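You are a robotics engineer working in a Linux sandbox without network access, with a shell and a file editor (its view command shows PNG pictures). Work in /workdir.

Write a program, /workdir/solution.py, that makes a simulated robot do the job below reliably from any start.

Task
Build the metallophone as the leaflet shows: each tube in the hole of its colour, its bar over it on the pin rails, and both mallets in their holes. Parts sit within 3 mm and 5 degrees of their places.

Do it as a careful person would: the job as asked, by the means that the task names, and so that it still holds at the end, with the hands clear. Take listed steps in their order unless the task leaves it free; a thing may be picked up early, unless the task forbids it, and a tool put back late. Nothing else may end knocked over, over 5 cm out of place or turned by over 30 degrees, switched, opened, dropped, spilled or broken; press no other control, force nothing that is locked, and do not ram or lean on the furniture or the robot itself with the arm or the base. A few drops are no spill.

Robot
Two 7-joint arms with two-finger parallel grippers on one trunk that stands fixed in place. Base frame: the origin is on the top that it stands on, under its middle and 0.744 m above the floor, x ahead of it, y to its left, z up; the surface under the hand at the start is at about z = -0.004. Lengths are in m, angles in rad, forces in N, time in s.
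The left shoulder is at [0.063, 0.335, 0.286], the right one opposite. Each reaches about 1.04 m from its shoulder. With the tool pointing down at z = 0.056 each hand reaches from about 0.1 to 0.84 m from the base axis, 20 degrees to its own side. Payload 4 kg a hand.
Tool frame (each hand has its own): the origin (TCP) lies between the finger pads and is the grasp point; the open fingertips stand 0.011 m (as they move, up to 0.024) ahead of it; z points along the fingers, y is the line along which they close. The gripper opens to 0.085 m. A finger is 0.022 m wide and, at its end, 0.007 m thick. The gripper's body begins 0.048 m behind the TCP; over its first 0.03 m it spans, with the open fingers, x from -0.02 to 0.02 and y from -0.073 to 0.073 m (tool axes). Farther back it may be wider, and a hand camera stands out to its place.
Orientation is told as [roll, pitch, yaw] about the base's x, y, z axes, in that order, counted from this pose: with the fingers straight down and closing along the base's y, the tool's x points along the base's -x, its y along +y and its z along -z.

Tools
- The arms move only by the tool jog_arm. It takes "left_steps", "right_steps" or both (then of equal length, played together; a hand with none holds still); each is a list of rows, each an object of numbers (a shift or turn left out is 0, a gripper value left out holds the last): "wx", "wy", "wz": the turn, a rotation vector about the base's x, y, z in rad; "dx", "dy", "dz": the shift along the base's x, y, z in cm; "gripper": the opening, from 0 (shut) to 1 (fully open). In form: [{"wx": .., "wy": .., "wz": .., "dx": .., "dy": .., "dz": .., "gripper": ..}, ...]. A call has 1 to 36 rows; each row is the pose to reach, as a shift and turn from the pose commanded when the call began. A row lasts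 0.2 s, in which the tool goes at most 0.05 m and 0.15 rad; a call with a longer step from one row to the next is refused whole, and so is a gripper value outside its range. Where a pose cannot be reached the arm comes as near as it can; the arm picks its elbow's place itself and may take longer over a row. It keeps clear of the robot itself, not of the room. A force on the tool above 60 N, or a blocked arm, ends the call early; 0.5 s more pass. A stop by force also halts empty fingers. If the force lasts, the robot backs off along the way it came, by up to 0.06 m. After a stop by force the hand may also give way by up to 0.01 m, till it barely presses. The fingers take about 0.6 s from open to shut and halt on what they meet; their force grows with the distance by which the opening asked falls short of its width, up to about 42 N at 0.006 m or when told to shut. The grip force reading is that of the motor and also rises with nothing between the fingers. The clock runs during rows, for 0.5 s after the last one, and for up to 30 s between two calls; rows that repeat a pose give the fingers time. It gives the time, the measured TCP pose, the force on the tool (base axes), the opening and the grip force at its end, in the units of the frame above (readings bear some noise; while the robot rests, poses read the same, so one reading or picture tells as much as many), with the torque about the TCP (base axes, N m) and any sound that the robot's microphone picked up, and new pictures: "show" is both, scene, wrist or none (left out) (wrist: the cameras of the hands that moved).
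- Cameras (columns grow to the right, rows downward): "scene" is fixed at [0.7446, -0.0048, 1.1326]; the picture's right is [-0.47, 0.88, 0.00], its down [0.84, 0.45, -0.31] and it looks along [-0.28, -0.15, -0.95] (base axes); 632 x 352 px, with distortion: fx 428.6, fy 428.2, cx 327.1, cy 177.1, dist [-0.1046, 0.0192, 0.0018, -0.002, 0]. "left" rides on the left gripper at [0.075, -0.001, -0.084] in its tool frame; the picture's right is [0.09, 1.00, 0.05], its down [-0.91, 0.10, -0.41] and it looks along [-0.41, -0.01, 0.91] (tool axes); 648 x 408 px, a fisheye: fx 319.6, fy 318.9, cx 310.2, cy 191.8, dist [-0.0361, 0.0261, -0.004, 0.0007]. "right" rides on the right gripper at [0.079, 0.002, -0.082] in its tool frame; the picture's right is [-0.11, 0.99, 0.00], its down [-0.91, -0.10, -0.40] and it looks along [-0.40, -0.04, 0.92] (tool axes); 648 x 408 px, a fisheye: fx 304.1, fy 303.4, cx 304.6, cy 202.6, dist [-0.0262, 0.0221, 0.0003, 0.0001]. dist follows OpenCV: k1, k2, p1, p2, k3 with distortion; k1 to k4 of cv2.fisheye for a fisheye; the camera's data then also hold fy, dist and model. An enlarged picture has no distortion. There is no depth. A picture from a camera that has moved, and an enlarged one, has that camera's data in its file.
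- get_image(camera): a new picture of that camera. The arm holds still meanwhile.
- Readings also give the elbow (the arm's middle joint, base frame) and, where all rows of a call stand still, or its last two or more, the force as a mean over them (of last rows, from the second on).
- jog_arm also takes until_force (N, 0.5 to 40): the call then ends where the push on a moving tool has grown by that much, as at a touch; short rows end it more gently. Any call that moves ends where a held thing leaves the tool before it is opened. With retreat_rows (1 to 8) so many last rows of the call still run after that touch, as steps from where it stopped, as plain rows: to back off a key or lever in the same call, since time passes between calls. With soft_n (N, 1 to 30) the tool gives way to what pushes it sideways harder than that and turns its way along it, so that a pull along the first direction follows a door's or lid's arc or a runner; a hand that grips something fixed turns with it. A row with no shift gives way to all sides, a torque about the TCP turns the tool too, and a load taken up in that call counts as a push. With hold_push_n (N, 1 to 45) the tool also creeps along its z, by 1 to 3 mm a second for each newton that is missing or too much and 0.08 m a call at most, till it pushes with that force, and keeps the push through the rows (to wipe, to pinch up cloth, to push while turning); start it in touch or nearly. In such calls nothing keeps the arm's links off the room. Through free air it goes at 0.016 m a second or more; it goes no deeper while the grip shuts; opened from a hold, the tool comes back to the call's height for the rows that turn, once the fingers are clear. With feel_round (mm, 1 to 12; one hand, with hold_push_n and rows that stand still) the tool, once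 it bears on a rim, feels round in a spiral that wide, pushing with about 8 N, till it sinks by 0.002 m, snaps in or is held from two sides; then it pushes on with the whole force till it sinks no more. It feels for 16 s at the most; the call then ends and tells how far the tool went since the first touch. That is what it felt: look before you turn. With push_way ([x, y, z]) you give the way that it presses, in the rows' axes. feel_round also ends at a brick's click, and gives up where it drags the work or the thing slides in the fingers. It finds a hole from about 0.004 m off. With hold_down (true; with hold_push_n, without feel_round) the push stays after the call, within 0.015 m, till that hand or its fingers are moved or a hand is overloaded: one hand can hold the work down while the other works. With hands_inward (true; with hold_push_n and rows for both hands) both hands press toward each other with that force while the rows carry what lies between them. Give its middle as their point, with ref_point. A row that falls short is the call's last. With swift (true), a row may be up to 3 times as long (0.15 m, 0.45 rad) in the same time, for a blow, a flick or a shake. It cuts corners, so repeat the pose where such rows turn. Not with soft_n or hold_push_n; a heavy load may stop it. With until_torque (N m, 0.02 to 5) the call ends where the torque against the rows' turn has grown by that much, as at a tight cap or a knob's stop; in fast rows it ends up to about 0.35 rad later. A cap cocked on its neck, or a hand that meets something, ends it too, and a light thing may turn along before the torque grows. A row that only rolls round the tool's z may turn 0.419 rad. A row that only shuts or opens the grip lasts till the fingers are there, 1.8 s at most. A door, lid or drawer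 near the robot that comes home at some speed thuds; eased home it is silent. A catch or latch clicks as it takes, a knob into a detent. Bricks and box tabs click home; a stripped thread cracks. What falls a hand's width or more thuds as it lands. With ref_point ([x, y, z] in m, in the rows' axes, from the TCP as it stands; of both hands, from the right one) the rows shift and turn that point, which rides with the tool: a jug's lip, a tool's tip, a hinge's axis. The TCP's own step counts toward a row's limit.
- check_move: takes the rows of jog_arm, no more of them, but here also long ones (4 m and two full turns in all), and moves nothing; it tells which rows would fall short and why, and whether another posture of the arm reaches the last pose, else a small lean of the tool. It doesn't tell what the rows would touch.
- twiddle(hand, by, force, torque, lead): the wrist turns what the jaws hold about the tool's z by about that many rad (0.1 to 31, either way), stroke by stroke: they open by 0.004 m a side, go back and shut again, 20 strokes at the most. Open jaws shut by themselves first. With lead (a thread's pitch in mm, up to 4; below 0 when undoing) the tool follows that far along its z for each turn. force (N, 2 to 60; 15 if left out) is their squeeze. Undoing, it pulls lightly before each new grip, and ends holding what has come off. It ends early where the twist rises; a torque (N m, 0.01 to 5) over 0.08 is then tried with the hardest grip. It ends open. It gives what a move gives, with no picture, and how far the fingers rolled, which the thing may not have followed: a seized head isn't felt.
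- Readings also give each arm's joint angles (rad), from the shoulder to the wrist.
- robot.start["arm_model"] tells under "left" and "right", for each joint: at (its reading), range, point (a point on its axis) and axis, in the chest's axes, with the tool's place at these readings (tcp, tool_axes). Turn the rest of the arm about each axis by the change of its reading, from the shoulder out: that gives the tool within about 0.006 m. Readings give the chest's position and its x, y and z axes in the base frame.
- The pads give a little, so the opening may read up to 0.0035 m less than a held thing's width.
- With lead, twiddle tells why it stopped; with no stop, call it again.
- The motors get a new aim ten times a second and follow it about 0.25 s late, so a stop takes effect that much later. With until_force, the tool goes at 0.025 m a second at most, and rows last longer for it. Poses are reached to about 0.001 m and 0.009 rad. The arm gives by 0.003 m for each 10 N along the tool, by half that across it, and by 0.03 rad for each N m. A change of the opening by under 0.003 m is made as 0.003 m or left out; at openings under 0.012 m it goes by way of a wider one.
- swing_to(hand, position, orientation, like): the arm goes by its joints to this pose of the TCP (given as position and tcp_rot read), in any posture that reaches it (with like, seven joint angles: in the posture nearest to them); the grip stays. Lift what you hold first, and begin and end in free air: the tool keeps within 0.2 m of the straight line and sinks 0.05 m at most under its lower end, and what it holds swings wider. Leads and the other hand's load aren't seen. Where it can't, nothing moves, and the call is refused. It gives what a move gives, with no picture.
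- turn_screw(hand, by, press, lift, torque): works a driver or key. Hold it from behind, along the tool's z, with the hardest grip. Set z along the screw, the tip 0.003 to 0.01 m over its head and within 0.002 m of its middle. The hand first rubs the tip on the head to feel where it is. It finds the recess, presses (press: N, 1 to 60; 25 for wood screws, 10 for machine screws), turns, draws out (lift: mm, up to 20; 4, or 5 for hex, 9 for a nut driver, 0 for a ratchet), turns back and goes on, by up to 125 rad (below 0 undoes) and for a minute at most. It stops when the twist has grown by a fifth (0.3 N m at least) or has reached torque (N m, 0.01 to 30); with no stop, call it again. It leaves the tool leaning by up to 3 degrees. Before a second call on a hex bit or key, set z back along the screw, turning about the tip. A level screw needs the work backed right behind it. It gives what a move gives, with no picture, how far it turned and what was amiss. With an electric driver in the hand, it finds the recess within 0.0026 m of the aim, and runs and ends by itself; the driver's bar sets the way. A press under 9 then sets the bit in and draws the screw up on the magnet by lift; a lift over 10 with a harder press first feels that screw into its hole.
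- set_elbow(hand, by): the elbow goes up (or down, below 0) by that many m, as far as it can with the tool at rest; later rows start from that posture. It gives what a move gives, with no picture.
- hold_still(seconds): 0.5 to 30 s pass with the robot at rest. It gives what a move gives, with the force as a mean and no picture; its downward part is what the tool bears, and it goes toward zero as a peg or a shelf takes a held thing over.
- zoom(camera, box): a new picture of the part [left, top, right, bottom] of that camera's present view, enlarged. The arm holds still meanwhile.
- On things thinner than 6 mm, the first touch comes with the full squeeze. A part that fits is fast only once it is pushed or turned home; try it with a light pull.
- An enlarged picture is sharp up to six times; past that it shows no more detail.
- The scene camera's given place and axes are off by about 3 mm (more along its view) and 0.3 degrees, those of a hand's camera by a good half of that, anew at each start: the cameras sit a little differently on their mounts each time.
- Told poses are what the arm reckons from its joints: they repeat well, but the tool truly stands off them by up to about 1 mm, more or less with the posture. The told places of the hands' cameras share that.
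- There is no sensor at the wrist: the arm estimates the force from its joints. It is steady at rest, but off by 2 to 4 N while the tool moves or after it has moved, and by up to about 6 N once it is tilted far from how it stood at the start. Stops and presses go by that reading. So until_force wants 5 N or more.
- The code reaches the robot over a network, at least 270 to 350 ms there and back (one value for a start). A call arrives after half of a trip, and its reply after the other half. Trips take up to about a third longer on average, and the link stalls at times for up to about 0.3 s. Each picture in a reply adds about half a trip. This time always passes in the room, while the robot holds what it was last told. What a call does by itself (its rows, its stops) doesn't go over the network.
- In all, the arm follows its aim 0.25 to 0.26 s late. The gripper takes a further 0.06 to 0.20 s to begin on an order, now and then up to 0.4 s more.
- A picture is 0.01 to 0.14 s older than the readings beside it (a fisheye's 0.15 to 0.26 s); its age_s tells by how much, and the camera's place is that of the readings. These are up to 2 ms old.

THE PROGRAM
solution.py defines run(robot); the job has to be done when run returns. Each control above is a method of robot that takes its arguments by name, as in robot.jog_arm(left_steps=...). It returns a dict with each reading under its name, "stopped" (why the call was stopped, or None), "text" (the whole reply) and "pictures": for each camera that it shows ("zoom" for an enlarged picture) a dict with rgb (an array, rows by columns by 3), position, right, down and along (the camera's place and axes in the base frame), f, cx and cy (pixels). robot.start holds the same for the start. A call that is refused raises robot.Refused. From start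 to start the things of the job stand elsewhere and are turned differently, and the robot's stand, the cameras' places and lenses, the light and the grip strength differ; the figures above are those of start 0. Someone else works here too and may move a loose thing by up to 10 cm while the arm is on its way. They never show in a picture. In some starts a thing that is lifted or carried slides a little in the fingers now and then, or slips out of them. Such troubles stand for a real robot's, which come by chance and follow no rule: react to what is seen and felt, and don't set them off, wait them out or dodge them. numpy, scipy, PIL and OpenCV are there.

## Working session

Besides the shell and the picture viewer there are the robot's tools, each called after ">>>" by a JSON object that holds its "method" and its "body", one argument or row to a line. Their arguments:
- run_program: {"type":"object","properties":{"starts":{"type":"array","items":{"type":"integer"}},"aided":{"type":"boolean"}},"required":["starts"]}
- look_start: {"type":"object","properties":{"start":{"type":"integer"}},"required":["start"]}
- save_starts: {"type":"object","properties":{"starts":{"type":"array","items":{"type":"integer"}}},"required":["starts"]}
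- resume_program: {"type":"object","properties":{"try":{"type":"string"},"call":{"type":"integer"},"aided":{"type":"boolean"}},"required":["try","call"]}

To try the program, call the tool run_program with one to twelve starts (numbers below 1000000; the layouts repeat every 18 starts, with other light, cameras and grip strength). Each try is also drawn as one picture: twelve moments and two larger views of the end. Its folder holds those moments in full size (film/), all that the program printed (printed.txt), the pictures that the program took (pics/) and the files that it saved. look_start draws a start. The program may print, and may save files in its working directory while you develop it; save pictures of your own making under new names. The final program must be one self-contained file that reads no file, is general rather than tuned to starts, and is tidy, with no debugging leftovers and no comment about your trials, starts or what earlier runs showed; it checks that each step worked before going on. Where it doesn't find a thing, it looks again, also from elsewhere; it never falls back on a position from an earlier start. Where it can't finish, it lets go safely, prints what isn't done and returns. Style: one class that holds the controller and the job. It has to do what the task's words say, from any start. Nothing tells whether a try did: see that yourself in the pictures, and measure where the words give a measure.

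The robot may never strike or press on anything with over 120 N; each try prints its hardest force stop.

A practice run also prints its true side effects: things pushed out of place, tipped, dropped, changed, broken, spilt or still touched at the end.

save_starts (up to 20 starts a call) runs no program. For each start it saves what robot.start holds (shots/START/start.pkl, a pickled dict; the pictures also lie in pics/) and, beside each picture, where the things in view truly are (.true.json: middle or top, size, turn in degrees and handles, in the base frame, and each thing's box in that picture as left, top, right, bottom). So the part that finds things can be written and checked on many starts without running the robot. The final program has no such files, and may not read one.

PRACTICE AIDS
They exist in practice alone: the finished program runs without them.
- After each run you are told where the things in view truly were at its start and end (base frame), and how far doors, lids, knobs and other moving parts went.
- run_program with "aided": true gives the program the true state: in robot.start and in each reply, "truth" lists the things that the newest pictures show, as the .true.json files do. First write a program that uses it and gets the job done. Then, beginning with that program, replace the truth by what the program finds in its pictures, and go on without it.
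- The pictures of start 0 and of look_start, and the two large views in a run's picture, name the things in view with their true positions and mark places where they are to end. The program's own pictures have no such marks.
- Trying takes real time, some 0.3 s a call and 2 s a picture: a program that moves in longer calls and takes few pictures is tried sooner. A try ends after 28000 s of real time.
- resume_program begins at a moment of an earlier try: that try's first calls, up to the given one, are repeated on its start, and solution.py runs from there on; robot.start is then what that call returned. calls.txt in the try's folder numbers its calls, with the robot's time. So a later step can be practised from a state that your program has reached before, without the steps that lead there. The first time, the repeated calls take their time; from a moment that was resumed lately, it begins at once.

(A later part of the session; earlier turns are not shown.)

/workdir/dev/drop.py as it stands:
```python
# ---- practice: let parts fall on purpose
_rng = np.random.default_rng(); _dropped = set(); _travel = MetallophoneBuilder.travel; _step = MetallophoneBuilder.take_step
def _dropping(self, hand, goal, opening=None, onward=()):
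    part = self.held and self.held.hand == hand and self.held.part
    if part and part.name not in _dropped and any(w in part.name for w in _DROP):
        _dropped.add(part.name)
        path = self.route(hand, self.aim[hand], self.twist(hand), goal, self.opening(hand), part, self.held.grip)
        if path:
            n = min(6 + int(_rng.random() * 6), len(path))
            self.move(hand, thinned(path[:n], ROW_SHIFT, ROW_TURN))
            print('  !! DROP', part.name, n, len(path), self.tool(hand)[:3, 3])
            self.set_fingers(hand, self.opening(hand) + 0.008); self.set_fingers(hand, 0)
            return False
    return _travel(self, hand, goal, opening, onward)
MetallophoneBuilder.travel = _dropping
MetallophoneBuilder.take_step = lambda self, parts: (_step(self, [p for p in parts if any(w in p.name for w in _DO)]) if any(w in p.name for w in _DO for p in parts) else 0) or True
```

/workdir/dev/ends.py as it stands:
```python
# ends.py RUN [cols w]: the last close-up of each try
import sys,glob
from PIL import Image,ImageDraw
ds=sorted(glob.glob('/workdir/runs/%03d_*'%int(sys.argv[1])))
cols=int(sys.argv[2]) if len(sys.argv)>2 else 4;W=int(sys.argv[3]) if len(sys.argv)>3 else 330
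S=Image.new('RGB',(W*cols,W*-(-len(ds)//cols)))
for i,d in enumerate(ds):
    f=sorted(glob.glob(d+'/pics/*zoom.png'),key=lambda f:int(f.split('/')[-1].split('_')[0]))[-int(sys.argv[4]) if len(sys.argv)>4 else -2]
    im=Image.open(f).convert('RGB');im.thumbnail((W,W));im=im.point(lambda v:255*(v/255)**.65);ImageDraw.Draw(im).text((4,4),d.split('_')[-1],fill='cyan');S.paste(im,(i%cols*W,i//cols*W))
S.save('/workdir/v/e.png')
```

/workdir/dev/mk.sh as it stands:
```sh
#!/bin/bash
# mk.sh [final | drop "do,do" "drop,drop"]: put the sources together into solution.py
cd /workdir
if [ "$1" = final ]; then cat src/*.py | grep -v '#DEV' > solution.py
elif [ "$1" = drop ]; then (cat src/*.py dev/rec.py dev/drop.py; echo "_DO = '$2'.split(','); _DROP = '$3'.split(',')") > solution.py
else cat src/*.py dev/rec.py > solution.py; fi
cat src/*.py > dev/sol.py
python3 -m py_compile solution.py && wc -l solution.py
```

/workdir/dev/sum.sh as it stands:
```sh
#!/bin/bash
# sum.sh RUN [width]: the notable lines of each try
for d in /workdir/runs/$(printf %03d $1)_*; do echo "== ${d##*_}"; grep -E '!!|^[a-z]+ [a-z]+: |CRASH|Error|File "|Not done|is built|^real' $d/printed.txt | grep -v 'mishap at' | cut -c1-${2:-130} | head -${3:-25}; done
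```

```bash
cd /workdir && dev/mk.sh && dev/sum.sh 29 110 22 && cd dev && python3 ends.py 29 4 400
```

```text
1994 solution.py
== start153
  !! DROP second mallet 11 25 [ 0.2031 -0.1224  0.3598]
  !! 74 heard: thud
second mallet: it slipped out of the fingers
   !! follow 0.80 [-0.0, 0.1, -0.1] [0, 0, 0]
second mallet: it is no longer where it was seen
   !! follow 0.80 [0.0, -0.1, -0.1] [0, 0, 0]
second mallet: what was taken for it is something else
   !! follow 0.80 [-0.0, 0.0, -0.1] [0, 0, 0]
second mallet: it is no longer where it was seen
   !! follow 0.80 [0.0, -0.0, -0.1] [0, 0, 0]
second mallet: what was taken for it is something else
   !! follow 0.79 [-0.0, -0.0, -0.2] [0, 0, 0]
second mallet: it is no longer where it was seen
  !! DROP first mallet 9 14 [ 0.1976 -0.1581  0.3293]
  !! 408 heard: thud
first mallet: it slipped out of the fingers
   !! follow 0.79 [0.0, -0.0, -0.1] [0, 0, 0]
first mallet: it is no longer where it was seen
   !! follow 0.79 [0.0, -0.0, -0.1] [0, 0, 0]
first mallet: it is no longer where it was seen
   !! follow 0.79 [-0.1, 0.1, -0.1] [0, 0, 0]
first mallet: it is no longer where it was seen
== start161
second mallet: it lies otherwise than was thought
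  !! DROP second mallet 7 24 [ 0.3241 -0.2004  0.3274]
  !! 79 heard: thud
  !! 80 heard: thud
second mallet: it slipped out of the fingers
   !! follow 0.74 [0.0, 0.0, -0.0] [0, 0, 0]
  !! DROP first mallet 9 15 [ 0.3631 -0.1685  0.2991]
  !! 195 heard: thud
first mallet: it slipped out of the fingers
   !! follow 0.72 [-0.5, -0.3, -0.1] [0, 0, -2]
first mallet: it is nowhere to be seen
   !! follow 0.73 [0.1, -0.0, -0.0] [0, 0, 0]
first mallet: it is nowhere to be seen
   !! follow 0.72 [-0.1, 0.0, -0.1] [0, 0, 0]
first mallet: what was taken for it is something else
   !! follow 0.72 [0.0, 0.0, -0.1] [0, 0, 0]
first mallet: it is nowhere to be seen
   !! follow 0.73 [0.0, -0.0, -0.0] [0, 0, 0]
first mallet: it is nowhere to be seen
The metallophone is built.
real 1853 cpu 616 calls 508
== start164
  !! DROP second mallet 11 37 [0.2927 0.2637 0.3475]
second mallet: it slipped out of the fingers
   !! follow 0.77 [0.1, 0.1, -0.0] [0, 0, 0]
second mallet: what was taken for it is something else
   !! follow 0.78 [-0.1, -0.0, -0.1] [0, 0, 0]
second mallet: what was taken for it is something else
   !! follow 0.77 [-0.0, 0.0, -0.1] [0, 0, 0]
second mallet: what was taken for it is something else
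   !! follow 0.78 [-0.0, 0.0, -0.1] [0, 0, 0]
second mallet: what was taken for it is something else
   !! follow 0.78 [0.0, -0.0, -0.1] [0, 0, 0]
second mallet: what was taken for it is something else
  !! DROP first mallet 8 31 [0.2339 0.3232 0.3467]
  !! 396 heard: thud
first mallet: it slipped out of the fingers
   !! follow 0.74 [0.1, -0.1, -0.1] [0, 0, 0]
   !! no route
first mallet: the arm could not get there
   !! no route
first mallet: the arm could not get there
   !! no route
first mallet: the arm could not get there
== start165
  !! DROP first mallet 11 44 [0.2465 0.2102 0.3319]
  !! 75 heard: thud
first mallet: it slipped out of the fingers
   !! follow 0.77 [0.0, -0.0, -0.0] [0, 0, 0]
  !! DROP second mallet 6 29 [0.2206 0.2708 0.3316]
  !! 216 heard: thud
second mallet: it slipped out of the fingers
   !! follow 0.76 [-0.3, 0.4, -0.0] [0, 0, 2]
The metallophone is built.
real 1015 cpu 180 calls 338
== start168
  !! DROP first mallet 7 13 [ 0.252  -0.1328  0.3024]
  !! 77 heard: thud
first mallet: it slipped out of the fingers
   !! follow 0.81 [0.0, 0.0, -0.1] [0, 0, 0]
first mallet: it is no longer where it was seen
   !! follow 0.81 [-0.0, -0.0, -0.1] [0, 0, 0]
first mallet: it is no longer where it was seen
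   !! follow 0.81 [0.1, 0.1, -0.1] [0, 0, 0]
first mallet: what was taken for it is something else
   !! follow 0.82 [0.0, -0.0, -0.1] [0, 0, 0]
first mallet: what was taken for it is something else
   !! follow 0.81 [-0.1, -0.0, -0.1] [0, 0, 0]
first mallet: what was taken for it is something else
  !! DROP second mallet 7 25 [ 0.2846 -0.195   0.3329]
  !! 419 heard: thud
  !! 420 heard: thud
second mallet: it slipped out of the fingers
   !! follow 0.80 [0.1, 0.0, -0.1] [0, 0, 0]
second mallet: what was taken for it is something else
   !! follow 0.80 [-0.0, -0.0, -0.1] [0, 0, 0]
second mallet: what was taken for it is something else
   !! follow 0.81 [-0.0, 0.1, -0.1] [0, 0, 0]
== start174
  !! DROP second mallet 7 27 [ 0.314  -0.2206  0.3345]
  !! 76 heard: thud
second mallet: it slipped out of the fingers
   !! follow 0.78 [0.0, 0.0, 0.0] [0, 0, 0]
  !! DROP first mallet 10 30 [ 0.3819 -0.2356  0.3356]
  !! 189 heard: thud
first mallet: it slipped out of the fingers
   !! follow 0.75 [-0.1, 0.1, -0.1] [0, 0, 2]
The metallophone is built.
real 1009 cpu 194 calls 315
== start175
  !! DROP first mallet 7 27 [ 0.2595 -0.2464  0.3318]
  !! 76 heard: thud
  !! 77 heard: thud
first mallet: it slipped out of the fingers
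   !! follow 0.79 [0.0, 0.0, -0.1] [0, 0, 0]
  !! DROP second mallet 8 27 [ 0.2326 -0.1949  0.3027]
second mallet: it slipped out of the fingers
   !! follow 0.79 [-0.1, -0.6, -0.1] [0, 0, 1]
The metallophone is built.
real 1074 cpu 189 calls 359
== start176
  !! DROP second mallet 7 19 [ 0.3028 -0.2047  0.3147]
second mallet: it slipped out of the fingers
   !! follow 0.82 [0.0, 0.0, -0.1] [0, 0, 0]
second mallet: it did not go in
  !! DROP first mallet 6 18 [ 0.262  -0.1786  0.3145]
first mallet: it slipped out of the fingers
   !! follow 0.80 [0.7, -0.8, -0.1] [0, 0, 0]
  !! stopped 356 stopped in row 2 (right hand): the force on the tool changed by as much as was asked; the com
first mallet: it did not go in
first mallet: it does not show clearly in the fingers
first mallet: it does not show clearly in the fingers
first mallet: it does not show clearly in the fingers
first mallet: it does not show clearly in the fingers
first mallet: it does not show clearly in the fingers
The metallophone is built.
real 1402 cpu 248 calls 528
```

View /workdir/v/e.png

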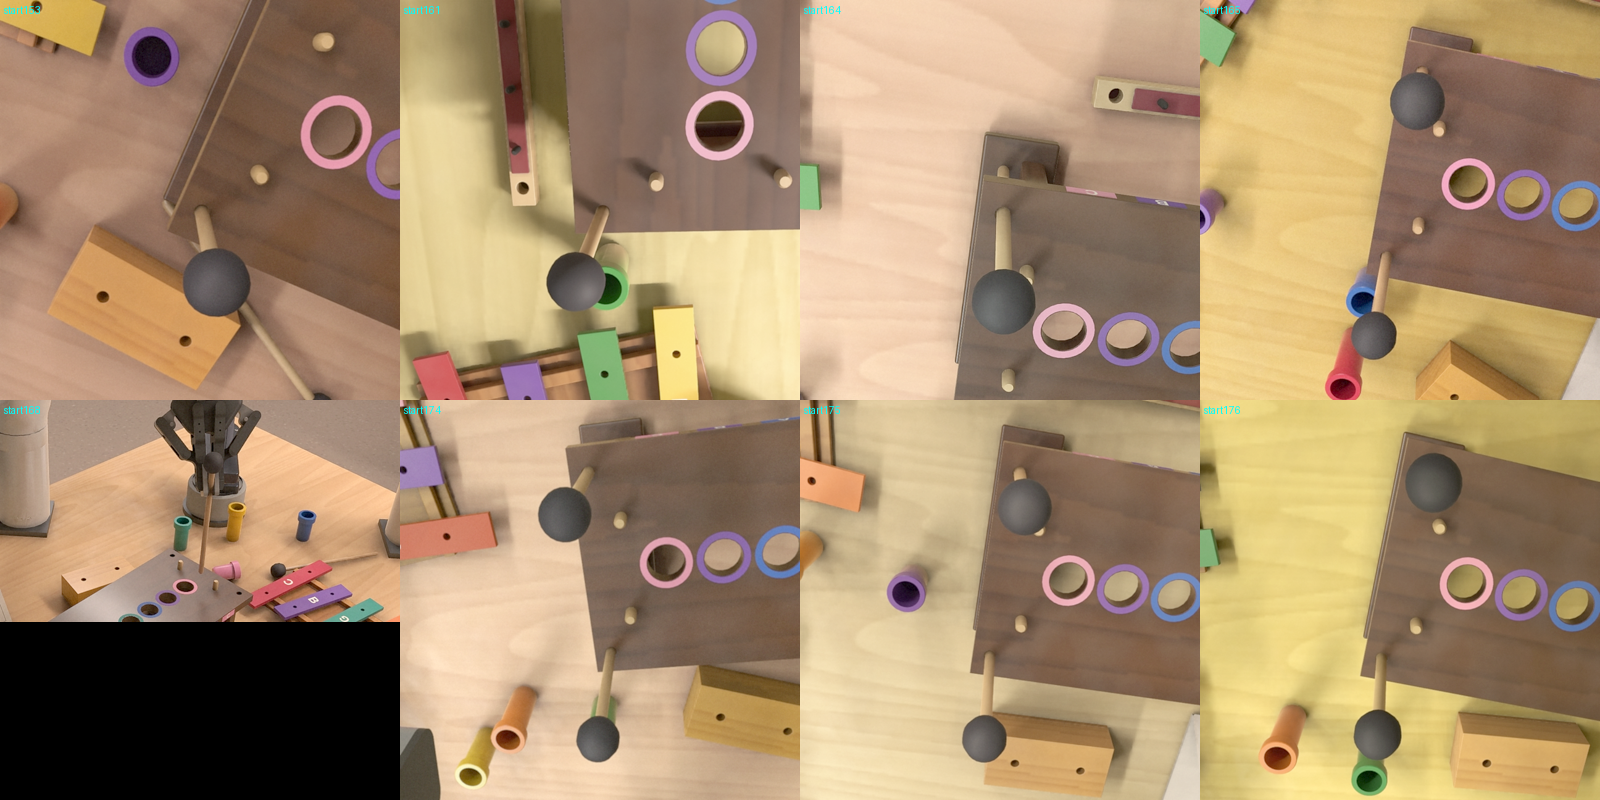

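```bash
cd /workdir; ls runs/029_start153/film | head -20; for s in 153 161 164 168; do echo == $s; grep -E 'found (first|second)' runs/029_start$s/printed.txt | cut -c1-130; done
```

```text
00_0s.png
01_49s.png
02_96s.png
03_202s.png
04_339s.png
05_504s.png
06_715s.png
07_866s.png
08_1044s.png
09_1276s.png
10_1483s.png
11_1781s.png
== 153
   found second mallet 0.74 (array([ 0.2053, -0.3132,  0.0103]), array([0.0843, 0.9945, 0.0619]))
   found second mallet 0.39 (array([ 0.106 , -0.3695,  0.0104]), array([ 0.1092,  0.978 , -0.1777]))
   found second mallet 0.58 (array([ 0.2053, -0.3134,  0.0103]), array([0.0991, 0.9936, 0.0546]))
   found second mallet 0.37 (array([ 0.1097, -0.3688,  0.0167]), array([0.018 , 0.9989, 0.0431]))
   found second mallet 0.47 (array([ 0.2053, -0.3135,  0.0104]), array([0.0019, 0.9983, 0.0577]))
   found first mallet 0.74 (array([ 0.2051, -0.3135,  0.0103]), array([-0.0162,  0.9993,  0.0323]))
   found second mallet 0.74 (array([ 0.2795, -0.3229,  0.0103]), array([0.0748, 0.9972, 0.0066]))
   found first mallet 0.58 (array([ 0.2053, -0.3134,  0.0103]), array([0.1292, 0.9899, 0.0583]))
   found first mallet 0.44 (array([ 0.2053, -0.3135,  0.0103]), array([0.1451, 0.987 , 0.0685]))
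   found first mallet 0.37 (array([ 0.2053, -0.3135,  0.0104]), array([0.0114, 0.9983, 0.0573]))
   found first mallet 0.41 (array([ 0.106 , -0.3696,  0.0107]), array([ 0.0381,  0.9503, -0.309 ]))
== 161
   found second mallet 0.51 (array([ 0.1258, -0.1585,  0.0048]), array([0.0362, 0.9988, 0.0342]))
   found first mallet 0.3 None
   found first mallet 0.3 None
   found first mallet 0.37 (array([-0.1813,  0.0052,  0.0054]), array([ 0.0101, -0.0621, -0.998 ]))
   found first mallet 0.3 None
   found first mallet 0.3 None
== 164
   found second mallet 0.41 (array([-0.0256,  0.0288,  0.0306]), array([ 0.2546,  0.8195, -0.5135]))
   found second mallet 0.37 (array([-0.1324, -0.032 ,  0.0314]), array([-0.0234,  0.9558, -0.2932]))
   found second mallet 0.46 (array([ 0.1182, -0.362 ,  0.0262]), array([-0.0901,  0.8665, -0.4909]))
   found second mallet 0.45 (array([ 0.1222, -0.3594,  0.0329]), array([-0.1274,  0.8725, -0.4718]))
   found second mallet 0.36 (array([-0.0855,  0.0052,  0.0081]), array([-0.0305,  0.0617, -0.9976]))
   found first mallet 0.51 (array([0.3728, 0.2571, 0.1072]), array([0.0756, 0.9928, 0.0931]))
   found second mallet 0.39 (array([ 0.1066, -0.3699,  0.0059]), array([ 0.0903,  0.8724, -0.4803]))
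== 168
   found first mallet 0.46 (array([0.183 , 0.0985, 0.0011]), array([ 0.2489,  0.1175, -0.9614]))
   found first mallet 0.38 (array([0.1829, 0.0982, 0.0028]), array([ 0.1981,  0.182 , -0.9631]))
   found first mallet 0.34 (array([-0.0341, -0.0296,  0.0307]), array([ 0.0106,  0.0022, -0.9999]))
   found first mallet 0.36 (array([0.1113, 0.2861, 0.0128]), array([ 0.0556,  0.1173, -0.9915]))
   found first mallet 0.39 (array([0.1112, 0.2877, 0.0079]), array([ 0.0983,  0.0895, -0.9911]))
   found first mallet 0.44 (array([ 0.4517, -0.228 ,  0.099 ]), array([-0.0048,  0.9973,  0.0735]))
   found second mallet 0.33 (array([ 0.112 , -0.284 ,  0.0047]), array([ 0.0096,  0.0283, -0.9996]))
   found second mallet 0.35 (array([-0.027 , -0.0292,  0.0352]), array([ 0.0024,  0.1037, -0.9946]))
   found second mallet 0.43 (array([0.1829, 0.0982, 0.0013]), array([ 0.0648, -0.1792, -0.9817]))
   found second mallet 0.41 (array([0.1829, 0.0982, 0.0012]), array([ 0.0565, -0.1676, -0.9842]))
   found second mallet 0.35 (array([0.1835, 0.0981, 0.003 ]), array([ 0.0525, -0.1693, -0.9842]))
```

```bash
cd /workdir && grep -n -E 'pick|examine|^(first|second) mallet|mishap at' runs/029_start153/printed.txt | head -30 | cut -c1-140; echo; grep -h -E 'slipped out' runs/0{0,1}[0-8]_*/printed.txt runs/02{3,5,6,7}_*/printed.txt | sort | uniq -c; cat dev/ov.py | head -50; cat src/e_search.py
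```

```text
30:second mallet left 105.6 66 (0, 0.025, -1.0)
31:   pick 0.69 [-0.1, -0.8, 0.1] [15, -9, -8]
35:second mallet: it slipped out of the fingers
36:  !! mishap at 76
47:   examine 0.53 [-0.3, 0.9, -1.3] [21, 5, -8]
49:second mallet right 284.9 141 (0, 0.007, -0.71)
50:   pick -0.00 [-0.4, -0.6, 0.8] [11, 1, -8]
51:second mallet: it is no longer where it was seen
52:  !! mishap at 144
73:   examine 0.19 [-3.8, -2.2, 0.0] [-16, 1, 31]
74:second mallet: what was taken for it is something else
75:  !! mishap at 206
86:   examine 0.58 [-0.3, 0.5, -1.1] [8, 109, -11]
88:second mallet right 554.0 267 (0, 0.007, -0.72)
89:   pick -0.00 [-0.1, -0.2, 0.9] [13, 0, -5]
90:second mallet: it is no longer where it was seen
91:  !! mishap at 271
112:   examine 0.24 [-3.2, -3.9, -2.8] [126, 62, 34]
113:second mallet: what was taken for it is something else
114:  !! mishap at 334
135:   examine 0.54 [-0.3, 1.2, -1.3] [16, -54, -6]
137:second mallet right 827.4 395 (0, 0.007, -0.72)
138:   pick -0.00 [-0.4, -0.4, 0.8] [11, 1, -6]
139:second mallet: it is no longer where it was seen
140:  !! mishap at 399
141:first mallet left 840.4 399 (0, 0.025, -1.0)
142:   pick 0.75 [-2.0, -0.2, 0.1] [-3, 7, 6]
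146:first mallet: it slipped out of the fingers
147:  !! mishap at 410
167:   examine 0.56 [0.1, 1.5, -0.4] [-12, -87, 8]

      1 blue bar: it slipped out of the fingers
      1 orange bar: it slipped out of the fingers
      1 pink bar: it slipped out of the fingers
      2 pink tube: it slipped out of the fingers
      2 teal bar: it slipped out of the fingers
import sys
from u import *
from sol import *
def shown(run):
    r=Replay(run);out={}
    for k,label,cam,pose,mask,size,fp,things,held in pickle.load(open(run+'/shown.pkl','rb')): out[k]=(r,k,label,cam,pose,mask,size,fp,things,held)
    return out
def load(e):
    r,k,label,cam,pose,mask,size,fp,things,held=e
    v=make_view(list(r.reply(k)['pictures'].values())[0],cam);v.pose=pose;v.mask=np.unpackbits(mask)[:v.mask.size].reshape(v.mask.shape)
    b=MetallophoneBuilder(Record(start=r.start));b.size=size;b.frame=Record(shape=frame_shape(size),pose=fp);b.parts=make_parts(size);b.table=fp[2,3]-FRAME_HEIGHT*size
    for e in r.log[:k]:
        if isinstance(e[2],dict): b.readings.update(e[2])
    for p in b.parts: p.pose,p.seated=things[p.name]
    v.balance=np.array([1.2,1.25,1.4],np.float32);b.P={p.name:p for p in b.parts}
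    return b,v,f'{k} {label} {held or ""}'
if __name__=='__main__':
    S=shown(rundir(int(sys.argv[1]),int(sys.argv[2])))
    if len(sys.argv)==3: print([(k,e[2][0]) for k,e in S.items()]);exit()
    ims=[];labs=[]
    for k in map(int,sys.argv[3].split(',')):
        b,v,l=load(S[min(j for j in S if j>=k)]);im=draw(v,[])
        for t in [b.frame]+b.parts:
            if t.pose is not None:
                o=draw(v,[(t.shape,t.pose)],others=b.bodies(t));m=(o==(0,255,255)).all(2);im[m]=o[m]
        ims.append(im);labs.append(l)
    sheet(ims,'../v/s.png',int(sys.argv[4]) if len(sys.argv)>4 else 2,int(sys.argv[5]) if len(sys.argv)>5 else 648,labs)
def plan_view(view, cells, others):
    """The picture laid onto a level grid of points, and how much it can be trusted at each."""
    eye, pixels = view.pose[:3, 3], project(view, cells)
    drop = eye[2] - cells[0, 0, 2]
    coarseness = ((cells - eye) ** 2).sum(-1) / (view.focal[0] * drop)
    seen = sample(view.mask, pixels, cv2.INTER_NEAREST)
    steps = np.array([cells[0, 1] - cells[0, 0], cells[1, 0] - cells[0, 0]])
    for solids, pose in others:
        for one in solids:
            rays = carry(pose, one.points) - eye
            if rays[:, 2].max() > -drop - 0.002:
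                shadow = (eye - rays * drop / rays[:, 2:].clip(-drop, -0.02) - cells[0, 0]) @ steps.T / CELL ** 2
                cv2.fillConvexPoly(seen, cv2.convexHull(shadow.astype(np.int32)), 0)
    smooth = cv2.GaussianBlur(view.rgb, (0, 0), max(0.4 * CELL * view.focal[0] / drop, 0.3))
    trust = cv2.erode(seen, np.ones((3, 3))) / (1 + (coarseness / 0.0025) ** 4)
    return sample(smooth, pixels), trust.astype(np.float32)


def paint_shows(shape, eye):
    """Which painted points an eye in the shape's frame sees. Those deep inside tell of a colour on all sides."""
    inside = [(shape.paint @ one.planes[:, :3].T + one.planes[:, 3]).max(1) < -0.004 for one in shape.solids]
    return np.any([~hidden(shape.paint, eye, [(shape.solids, np.eye(4))], -0.0002), *inside], 0)


def footprint(shape, rest):
    """Edge points, their directions and painted points of a resting shape, seen from above."""
    eye = carry(inv(rest), 10 * UP)
    loops = [silhouette(one, eye) for one in shape.drawn] + shape.marks
    points, ways = map(np.vstack, zip(*(along_loop(loop, CELL) for loop in loops)))
    shown = ~hidden(points, eye, [(shape.solids, np.eye(4))], -0.00005)
    return carry(rest, points[shown]), ways[shown] @ rest[:3, :3].T, carry(rest, shape.paint[paint_shows(shape, eye)])


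def search(views, shape, area, heights, colour=None, rest=np.eye(4), yaws=(0,), others=(), count=3):
    """Slide a resting shape over an area, which is a pose and two half lengths.

    Gives the best (score, pose) pairs; the shape's origin lies at one of the heights.
    """
    ground, half_x, half_y = area
    xs, ys = spread(half_x, CELL), spread(half_y, CELL)
    cells = carry(ground, lattice(xs, ys, [0])).reshape(len(xs), len(ys), 3).transpose(1, 0, 2).copy()
    points, ways, paint = footprint(shape, rest)
    radius = int(norm(points[:, :2], axis=1).max() / CELL) + 2
    found = []
    for height in heights:
        cells[..., 2] = height + max(shape.level * rest[2, 2], *shape.tips[:, 2] * rest[2, 2], 0)
        evidence, weight = np.zeros(cells.shape, np.float32), 0.15
        for view in views:
            rgb, trust = plan_view(view, cells, others)
            evidence[..., :2] += edge_field(rgb, 0.7) * trust[..., None]
            if colour is not None:
                evidence[..., 2] += likeness(rgb * view.balance, colour) * trust
            weight += trust
        evidence = np.pad(evidence / weight[..., None], ((radius, radius), (radius, radius), (0, 0)))
        best, best_yaw = np.full(cells.shape[:2], -9, np.float32), np.zeros(cells.shape[:2])
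        for yaw in yaws:
            turn = place(turn=(0, 0, yaw))[:2, :3].T
            stamp = np.zeros((2 * radius + 1, 2 * radius + 1, 3), np.float32)
            column, row = (points @ turn / CELL + radius).round().astype(int).T
            np.add.at(stamp[..., :2], (row, column), doubled(unit(ways @ turn)) / len(points))
            column, row = (paint @ turn / CELL + radius).round().astype(int).T
            np.add.at(stamp[..., 2], (row, column), 1 / max(len(paint), 1))
            score = cv2.matchTemplate(evidence, stamp, cv2.TM_CCORR)
            best_yaw[score > best] = yaw
            best = np.maximum(best, score)
        for _ in range(count):
            _, score, _, (column, row) = cv2.minMaxLoc(best)
            pose = ground @ place(turn=(0, 0, best_yaw[row, column])) @ rest
            pose[:3, 3] = (*cells[row, column, :2], height)
            found.append((score, pose))
            body = points @ place(turn=(0, 0, best_yaw[row, column]))[:2, :3].T / CELL + (column, row)
            body = (body[:, None] + lattice([-2, 3], [-2, 3])).reshape(-1, 2)
            cv2.fillConvexPoly(best, cv2.convexHull(body.astype(np.int32)), -9)
    return sorted(found, key=lambda pair: -pair[0])[:count]


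def tint(rgb):
    """Hue and saturation as a complex number."""
    red, green, blue = np.moveaxis(np.asarray(rgb, np.float32), -1, 0)
    return (red - (green + blue) / 2 + 0.866j * (green - blue)) / ((red + green + blue) / 3 + 15)


def likeness(rgb, colour):
    """How much like a colour these are, from 0 to 1. Shade and glare count far less than hue."""
    wanted = tint(colour)
    off = (tint(rgb) - wanted) * np.exp(-1j * np.angle(wanted))
    shade = np.log((np.mean(rgb, -1) + 15) / (np.mean(colour) + 15))
    return 1 / (1 + (off.real / (0.12 + 0.3 * abs(wanted))) ** 2 + (off.imag / 0.17) ** 2 + (shade / 0.8) ** 2)


def colours_at(view, shape, pose, others=()):
    """The colours at a shape's painted points; not a number where they are hidden."""
    points, eye = carry(pose, shape.paint), view.pose[:3, 3]
    seen = in_sight(view, points) & paint_shows(shape, carry(inv(pose), eye)) & ~hidden(points, eye, others)
    return np.where(seen[:, None], sample(view.rgb, project(view, points)) * view.balance, np.nan)


def letter_match(view, part, pose):
    """How well a bar's middle looks like its letter, standing upright (-1 to 1)."""
    canvas = cv2.putText(np.zeros((120, 120), np.uint8), part.letter, (20, 100), cv2.FONT_HERSHEY_SIMPLEX, 3, 255, 13)
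    left, top, width, height = cv2.boundingRect(canvas)
    letter = cv2.resize(canvas[top:top + height, left:left + width], (25, 29), interpolation=cv2.INTER_AREA)
    grid = lattice(-spread(0.25, 0.018), -spread(0.216, 0.018), [0]) * part.shape.holds[0].width + UP * part.shape.level
    points = carry(pose, grid)
    if not in_sight(view, points).all():
        return 0.0
    whiteness = sample(view.rgb, project(view, points)).min(1)
    return unit(whiteness - whiteness.mean()) @ unit(letter.ravel() - letter.mean())


def letter_upright(views, part, pose):
    """A bar's pose or that pose turned round, whichever shows its letter upright."""
    ways = (pose, pose @ place(turn=UP * np.pi))
    return max(ways, key=lambda way: sum(letter_match(view, part, way) for view in views if part.letter))


def shaft_end_scores(view, shape, poses, axis):
    """For poses of a held mallet, 0.001 rad apart about an axis, how well the hand's picture shows its end.

    There an edge runs across the shaft, whose sides show before that place but not beyond.
    """
    pose, span = poses[len(poses) // 2], 35
    rim = np.array([np.cross(pose[:3, 2], axis), axis]) @ pose[:3, :3]
    arc = np.linspace(-np.pi / 2, np.pi / 2, 13)
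    points, ways = (np.c_[np.cos(at), np.sin(at)] @ rim for at in (arc, arc + np.pi / 2))
    edges = edge_support(view, shape.end + points * shape.radius, ways, np.array(poses), 0.00016)
    across, sides = edges[:, 3:-3].mean(1), np.convolve(edges[:, [0, -1]].mean(1), np.ones(span) / span)
    return across + (sides - 0.7 * np.roll(sides, -span - 15).clip(0))[:len(poses)]


def heightened(view):
    """The view with its contrast raised, so that faint edges count in full."""
    return Record(**{**vars(view), "rgb": view.rgb * 3, "fields": {}})


def best_of(views, shape, pose, changes, others=(), slack=0.0, spacing=0.004):
    """The score and pose of that change (a shift and a turn) which suits the pictures best."""
    poses = [nudge(pose, change[:3], change[3:]) for change in changes]
    scores = agreement(views, shape, poses, others, slack, spacing)
    return scores.max(), poses[scores.argmax()]


def explore(views, shape, expected, freedom, others=(), enough=0.8):
    """Like fit, but it starts from many poses, so that it doesn't settle on the wrong edges. Gives score and pose."""
    def merit(pose):
        unlikeliness = norm(np.concatenate(gap(expected, pose)) @ np.linalg.pinv(freedom))
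        return agreement(views, shape, [pose], others, 0.0002, 0.005)[0] - 0.012 * unlikeliness

    best = fit(views, shape, expected, freedom, others, 0.002, 0.003)
    for share, slack in ((1, 0.3 * abs(freedom[:, :3]).max()), (0.5, 0.0008), (0.4, 0.0006)):
        if merit(best) < enough:
            poses = [nudge(best, change[:3], change[3:]) for change in share * SCATTER @ freedom]
            likeliest = np.argsort(-agreement(views, shape, poses, others, slack, 0.008))[:2 + 6 // len(views)]
            fitted = [fit(views, shape, poses[at], freedom, others, 0.0015, 0.003) for at in likeliest]
            best = max(best, *fitted, key=merit)
    best = fit(views, shape, best, freedom, others, 0.001)
    return merit(best), best


def follow_shaft(views, shape, head, others):
    """The pose of a fallen mallet whose head has been found. Its shaft may point anywhere, and lean on something."""
    turns = np.pad(lattice(spread(0.6, 0.04), spread(0.26, 0.02), [0]), ((0, 0), (3, 0)))
    level = [place(head, UP * yaw) @ place(turn=(np.pi / 2, 0, 0)) for yaw in np.arange(12) * np.pi / 6]
    found = [best_of(views, shape, pose, in_axes(pose, turns), others, 0.0015, 0.008) for pose in level]
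    return max(found, key=first_item)[1]


def lean_in(views, shape, pose, slide):
    """The pose of a held mallet, which may have slid so far. It and the views' poses are in the tool's frame."""
    along = pose[:3, 2]
    across = unit(np.cross(along, carry(pose, shape.tips[0]) - views[0].pose[:3, 3]))
    sway, nod = np.r_[0, 0, 0, np.cross(across, along)], np.r_[0, 0, 0, across]
    for changes in (np.outer(spread(slide, 0.0005), np.r_[along, 0, 0, 0]), np.outer(spread(0.1, 0.001), sway)):
        _, pose = best_of(views, shape, pose, changes, slack=0.0005, spacing=0.005)
    views, angles = [heightened(view) for view in views], spread(0.25, 0.001)
    poses = [nudge(pose, turn=across * angle) for angle in angles]
    scores = np.mean([shaft_end_scores(view, shape, poses, across) for view in views], 0) - abs(angles)
    print('   lean', views[0].camera, scores.argmax() - 250, scores.max().round(2), scores[abs(angles - angles[scores.argmax()]) > 0.03].max().round(2), [int((shaft_end_scores(v, shape, poses, across) - abs(angles)).argmax() - 250) for v in views])#DEV
    return fit(views, shape.stub, poses[scores.argmax()], 0.01 * np.array([sway, nod]), (), 0.0008, 0.0005)


def slides(reach, step, yaw=0.0, yaw_step=1.0, rise=0.0):
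    """Changes of a thing that stays level."""
    return lattice(spread(reach, step), spread(reach, step), spread(rise, 2 * step), [0], [0], spread(yaw, yaw_step))
```

```bash
cd /workdir/dev && python3 ov.py 29 153 141,144 2 648
```

```text
(no output)
```

View /workdir/v/s.png

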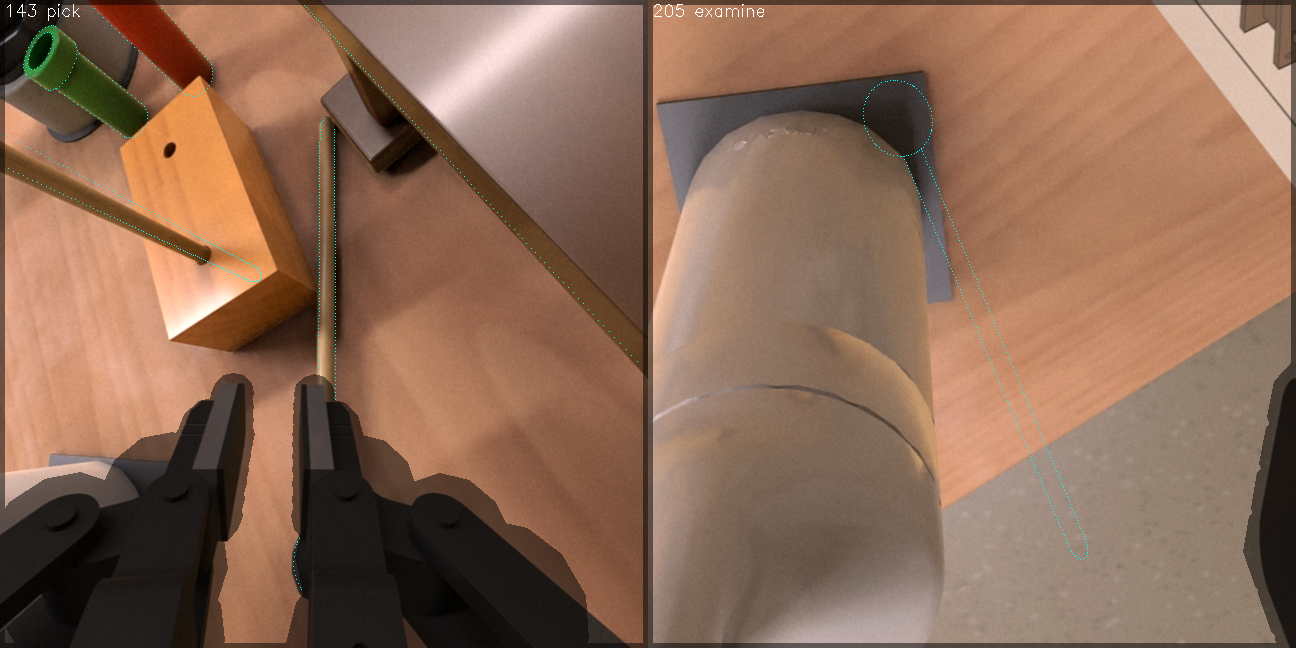

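```bash
cd /workdir && grep -n -E 'pick|examine|^(first|second) mallet|mishap at' runs/029_start168/printed.txt | head -60 | cut -c1-120; echo;  grep -n -E 'pick|examine|^(first|second) mallet|mishap at|judge' runs/029_start164/printed.txt | sed -n 20,60p | cut -c1-120
```

```text
30:first mallet right 111.5 69 (0, 0.024, -1.0)
31:   pick 0.72 [0.5, 1.0, 0.2] [-17, 11, 5]
35:first mallet: it slipped out of the fingers
36:  !! mishap at 78
96:   examine 0.61 [-0.7, -2.1, -0.2] [-1498, 168, 449]
98:first mallet right 288.0 141 (0, 0.007, -0.83)
99:   pick -0.01 [7.4, 3.7, 2.9] [23, 87, -11]
100:first mallet: it is no longer where it was seen
101:  !! mishap at 147
122:   examine 0.61 [-0.0, -2.0, -1.8] [-1416, -101, 248]
124:first mallet right 446.5 211 (0, 0.007, -0.83)
125:   pick -0.00 [0.0, -0.4, 0.4] [4, 2, 0]
126:first mallet: it is no longer where it was seen
127:  !! mishap at 218
148:   examine 0.00 [9.2, 0.8, 9.7] [-96, 100, 68]
149:first mallet: what was taken for it is something else
150:  !! mishap at 281
171:   examine 0.10 [-5.6, -7.7, -5.8] [-31, -29, -200]
172:first mallet: what was taken for it is something else
173:  !! mishap at 343
194:   examine 0.07 [-8.0, -9.0, -4.7] [-40, 45, -586]
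195:first mallet: what was taken for it is something else
196:  !! mishap at 409
197:second mallet right 875.0 409 (0, 0.024, -1.0)
198:   pick 0.72 [1.6, -0.6, 0.2] [12, 35, 2]
203:second mallet: it slipped out of the fingers
204:  !! mishap at 421
244:   examine 0.00 [-3.2, -0.0, 4.7] [-1915, -1253, 1173]
245:second mallet: what was taken for it is something else
246:  !! mishap at 483
267:   examine 0.13 [-2.9, 4.3, 3.5] [26, 21, 36]
268:second mallet: what was taken for it is something else
269:  !! mishap at 546
290:   examine 0.62 [-0.5, -2.1, -0.2] [-423, -2024, -1365]
292:second mallet None 1295.7 608 None
293:second mallet: neither hand can take it
294:  !! mishap at 608
315:   examine 0.53 [-0.2, -1.2, -0.2] [-62, -2133, -1627]
317:second mallet right 1454.4 672 (0, 0.007, -0.83)
318:   pick -0.00 [-0.2, -1.3, 0.4] [2, 9, -1]
319:second mallet: it is no longer where it was seen
320:  !! mishap at 678
341:   examine 0.15 [-0.8, -2.2, -1.9] [-253, -2098, -1440]
342:second mallet: what was taken for it is something else
343:  !! mishap at 740
344:   examine 0.55 [-0.5, 0.4, 0.5] [143, -586, 1111]
346:first mallet left 1642.3 751 (0, 0.007, -0.98)
347:   pick 0.50 [1.7, 1.8, 0.3] [-1, -2, 0]
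352:first mallet: it does not show clearly in the fingers
353:  !! mishap at 778
372:first mallet: it did not go in
373:  !! mishap at 810
377:first mallet: it does not show clearly in the fingers
378:  !! mishap at 828
382:first mallet: it does not show clearly in the fingers
383:  !! mishap at 846
387:first mallet: it does not show clearly in the fingers
388:  !! mishap at 864
392:first mallet: it does not show clearly in the fingers
393:  !! mishap at 882

151:first mallet left 810.4 389 (0, 0.025, -0.98)
152:   pick 0.76 [1.7, 1.1, 0.6] [-1, 42, 21]
156:first mallet: it slipped out of the fingers
157:  !! mishap at 398
197:   examine 0.53 [-2.0, 0.8, -0.4] [-163, 66, -21]
198:   judge first mallet off 111.2 0.53 z 2.5 tilt 1.483
199:first mallet left 950.7 458 (0, 0.025, -0.7)
200:   pick 0.57 [0.7, -0.6, -0.0] [15, 36, -8]
203:first mallet: the arm could not get there
204:  !! mishap at 464
206:first mallet: the arm could not get there
207:  !! mishap at 464
209:first mallet: the arm could not get there
210:  !! mishap at 464
212:first mallet: the arm could not get there
213:  !! mishap at 464
215:first mallet: the arm could not get there
216:  !! mishap at 464
218:first mallet: the arm could not get there
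219:  !! mishap at 464
221:first mallet: the arm could not get there
222:  !! mishap at 464
224:first mallet: the arm could not get there
225:  !! mishap at 464
227:first mallet: the arm could not get there
228:  !! mishap at 464
230:first mallet: the arm could not get there
231:  !! mishap at 464
233:first mallet: the arm could not get there
234:  !! mishap at 464
236:first mallet: the arm could not get there
237:  !! mishap at 464
239:first mallet: the arm could not get there
240:  !! mishap at 464
242:first mallet: the arm could not get there
243:  !! mishap at 464
245:first mallet: the arm could not get there
246:  !! mishap at 464
248:first mallet: the arm could not get there
249:  !! mishap at 464
250:   examine 0.54 [-1.4, 3.0, 1.0] [195, 35, 8]
```

```bash
cd /workdir && sed -n 346,385p runs/029_start168/printed.txt | cut -c1-120; grep -n -E 'held|lean|mishap at' runs/029_start176/printed.txt | tail -32 | cut -c1-110; cd dev; python3 ov.py 29 168 770,774,824,842 2 600
```

```text
first mallet left 1642.3 751 (0, 0.007, -0.98)
   pick 0.50 [1.7, 1.8, 0.3] [-1, -2, 0]
   closed 0.09 [0.3, 0.6, 0.3] [-4, 2, -3]
   lean scene 29 1.38 0.22 [28, 26, 32, 33]
   leaned 0.00 [0.0, 0.0, 0.0] [11, -24, -10]
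   held 0.28 [0.3, 3.6, -0.6] [14, -3, -13]
first mallet: it does not show clearly in the fingers
  !! mishap at 778
   lean scene -3 1.48 0.11 [1, -5, -3, -3]
   leaned 0.00 [0.0, 0.0, 0.0] [-6, 18, 6]
   held 0.47 [-0.4, 2.4, 0.0] [9, 1, -9]
   frame 0.84 [0.4, -0.1, 0.6] [-2, 1, 0]
   miss [[0.2, -0.2, 0.0]]
   held 0.45 [-9.2, 0.2, -9.1] [0, 3, 0]
   frame 0.82 [0.1, 0.0, 0.1] [0, 0, 0]
   miss [[0.1, -0.8, 0.4]]
   miss [[0.6, 0.0, 0.6]]
   miss [[1.0, 0.8, -0.5]]
   miss [[-0.3, -0.5, 0.6]]
   miss [[-0.0, -0.1, 0.4]]
   held 0.52 [0.0, -0.3, 0.1] [-1, 0, 1]
   frame 0.84 [0.1, 0.1, 0.1] [0, 0, 0]
   sink 7.0 lag -0.7 force 0.9
   sink 11.0 lag -0.5 force 1.6
   held 0.57 [-7.5, -0.2, -8.5] [-2, -2, 1]
   entered [[0.9, 0.4, 3.6]]
first mallet: it did not go in
  !! mishap at 810
   lean scene 234 0.16 -0.27 [248, 236, 217, 250]
   leaned 0.00 [0.0, 0.0, 0.0] [114, -163, -108]
   held -0.13 [-0.7, 0.3, -1.0] [0, 0, 0]
first mallet: it does not show clearly in the fingers
  !! mishap at 828
   lean scene -5 0.2 0.11 [182, -14, 197, 245]
   leaned 0.00 [0.0, 0.0, 0.0] [-84, 6, 56]
   held -0.01 [-6.1, -0.1, -10.1] [-4, -3, 3]
first mallet: it does not show clearly in the fingers
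  !! mishap at 846
   lean scene -1 0.71 0.05 [-10, -17, 148, 7]
   leaned 0.00 [0.0, 0.0, 0.0] [-17, -6, 11]
115:   lean scene 32 1.1 0.19 [35, 26, 41, 38]
116:   leaned 0.00 [0.0, 0.0, 0.0] [-3, -16, 6]
117:   held 0.37 [-2.4, -1.3, 0.0] [-3, 6, 6]
126:   held 0.44 [0.7, -0.1, 0.2] [0, -1, 0]
131:   held 0.61 [-0.1, 0.5, 0.0] [1, 0, -2]
135:   held 0.52 [-0.2, -0.2, -0.1] [-1, 0, 1]
138:  !! mishap at 359
139:   lean scene 29 1.25 0.46 [31, 28, 30, 32]
140:   leaned 0.00 [0.0, 0.0, 0.0] [-6, 2, 12]
141:   held 0.27 [-4.0, -1.3, -2.0] [-3, 0, 6]
143:  !! mishap at 377
144:   lean scene 19 1.19 0.28 [17, 19, 19, 15]
145:   leaned 0.00 [0.0, 0.0, 0.0] [0, 0, -1]
146:   held 0.30 [3.1, -1.4, 1.3] [-3, -1, 7]
148:  !! mishap at 395
149:   lean scene 20 1.16 0.33 [18, 19, 23, 25]
150:   leaned 0.00 [0.0, 0.0, 0.0] [1, 1, -1]
151:   held 0.33 [-0.4, -1.4, 0.3] [-3, 2, 7]
153:  !! mishap at 413
154:   lean scene 18 1.2 0.36 [9, 18, 21, 19]
155:   leaned 0.00 [0.0, 0.0, 0.0] [-1, 0, 1]
156:   held 0.28 [-9.5, -1.6, -4.5] [-3, 0, 7]
158:  !! mishap at 431
159:   lean scene 19 1.13 0.35 [11, 29, 23, 24]
160:   leaned 0.00 [0.0, 0.0, 0.0] [1, 1, -1]
161:   held 0.27 [0.0, -0.9, 0.0] [-2, 0, 4]
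163:  !! mishap at 449
169:   lean scene 13 1.18 0.17 [13, 12, 22, 17]
170:   leaned 0.00 [0.0, 0.0, 0.0] [-1, 2, -1]
171:   held 0.57 [-0.0, -0.7, 0.1] [-3, 0, -2]
180:   held 0.63 [0.0, -0.0, -0.0] [0, 0, 0]
184:   held 0.61 [0.1, 0.1, 0.1] [0, -1, 0]
```

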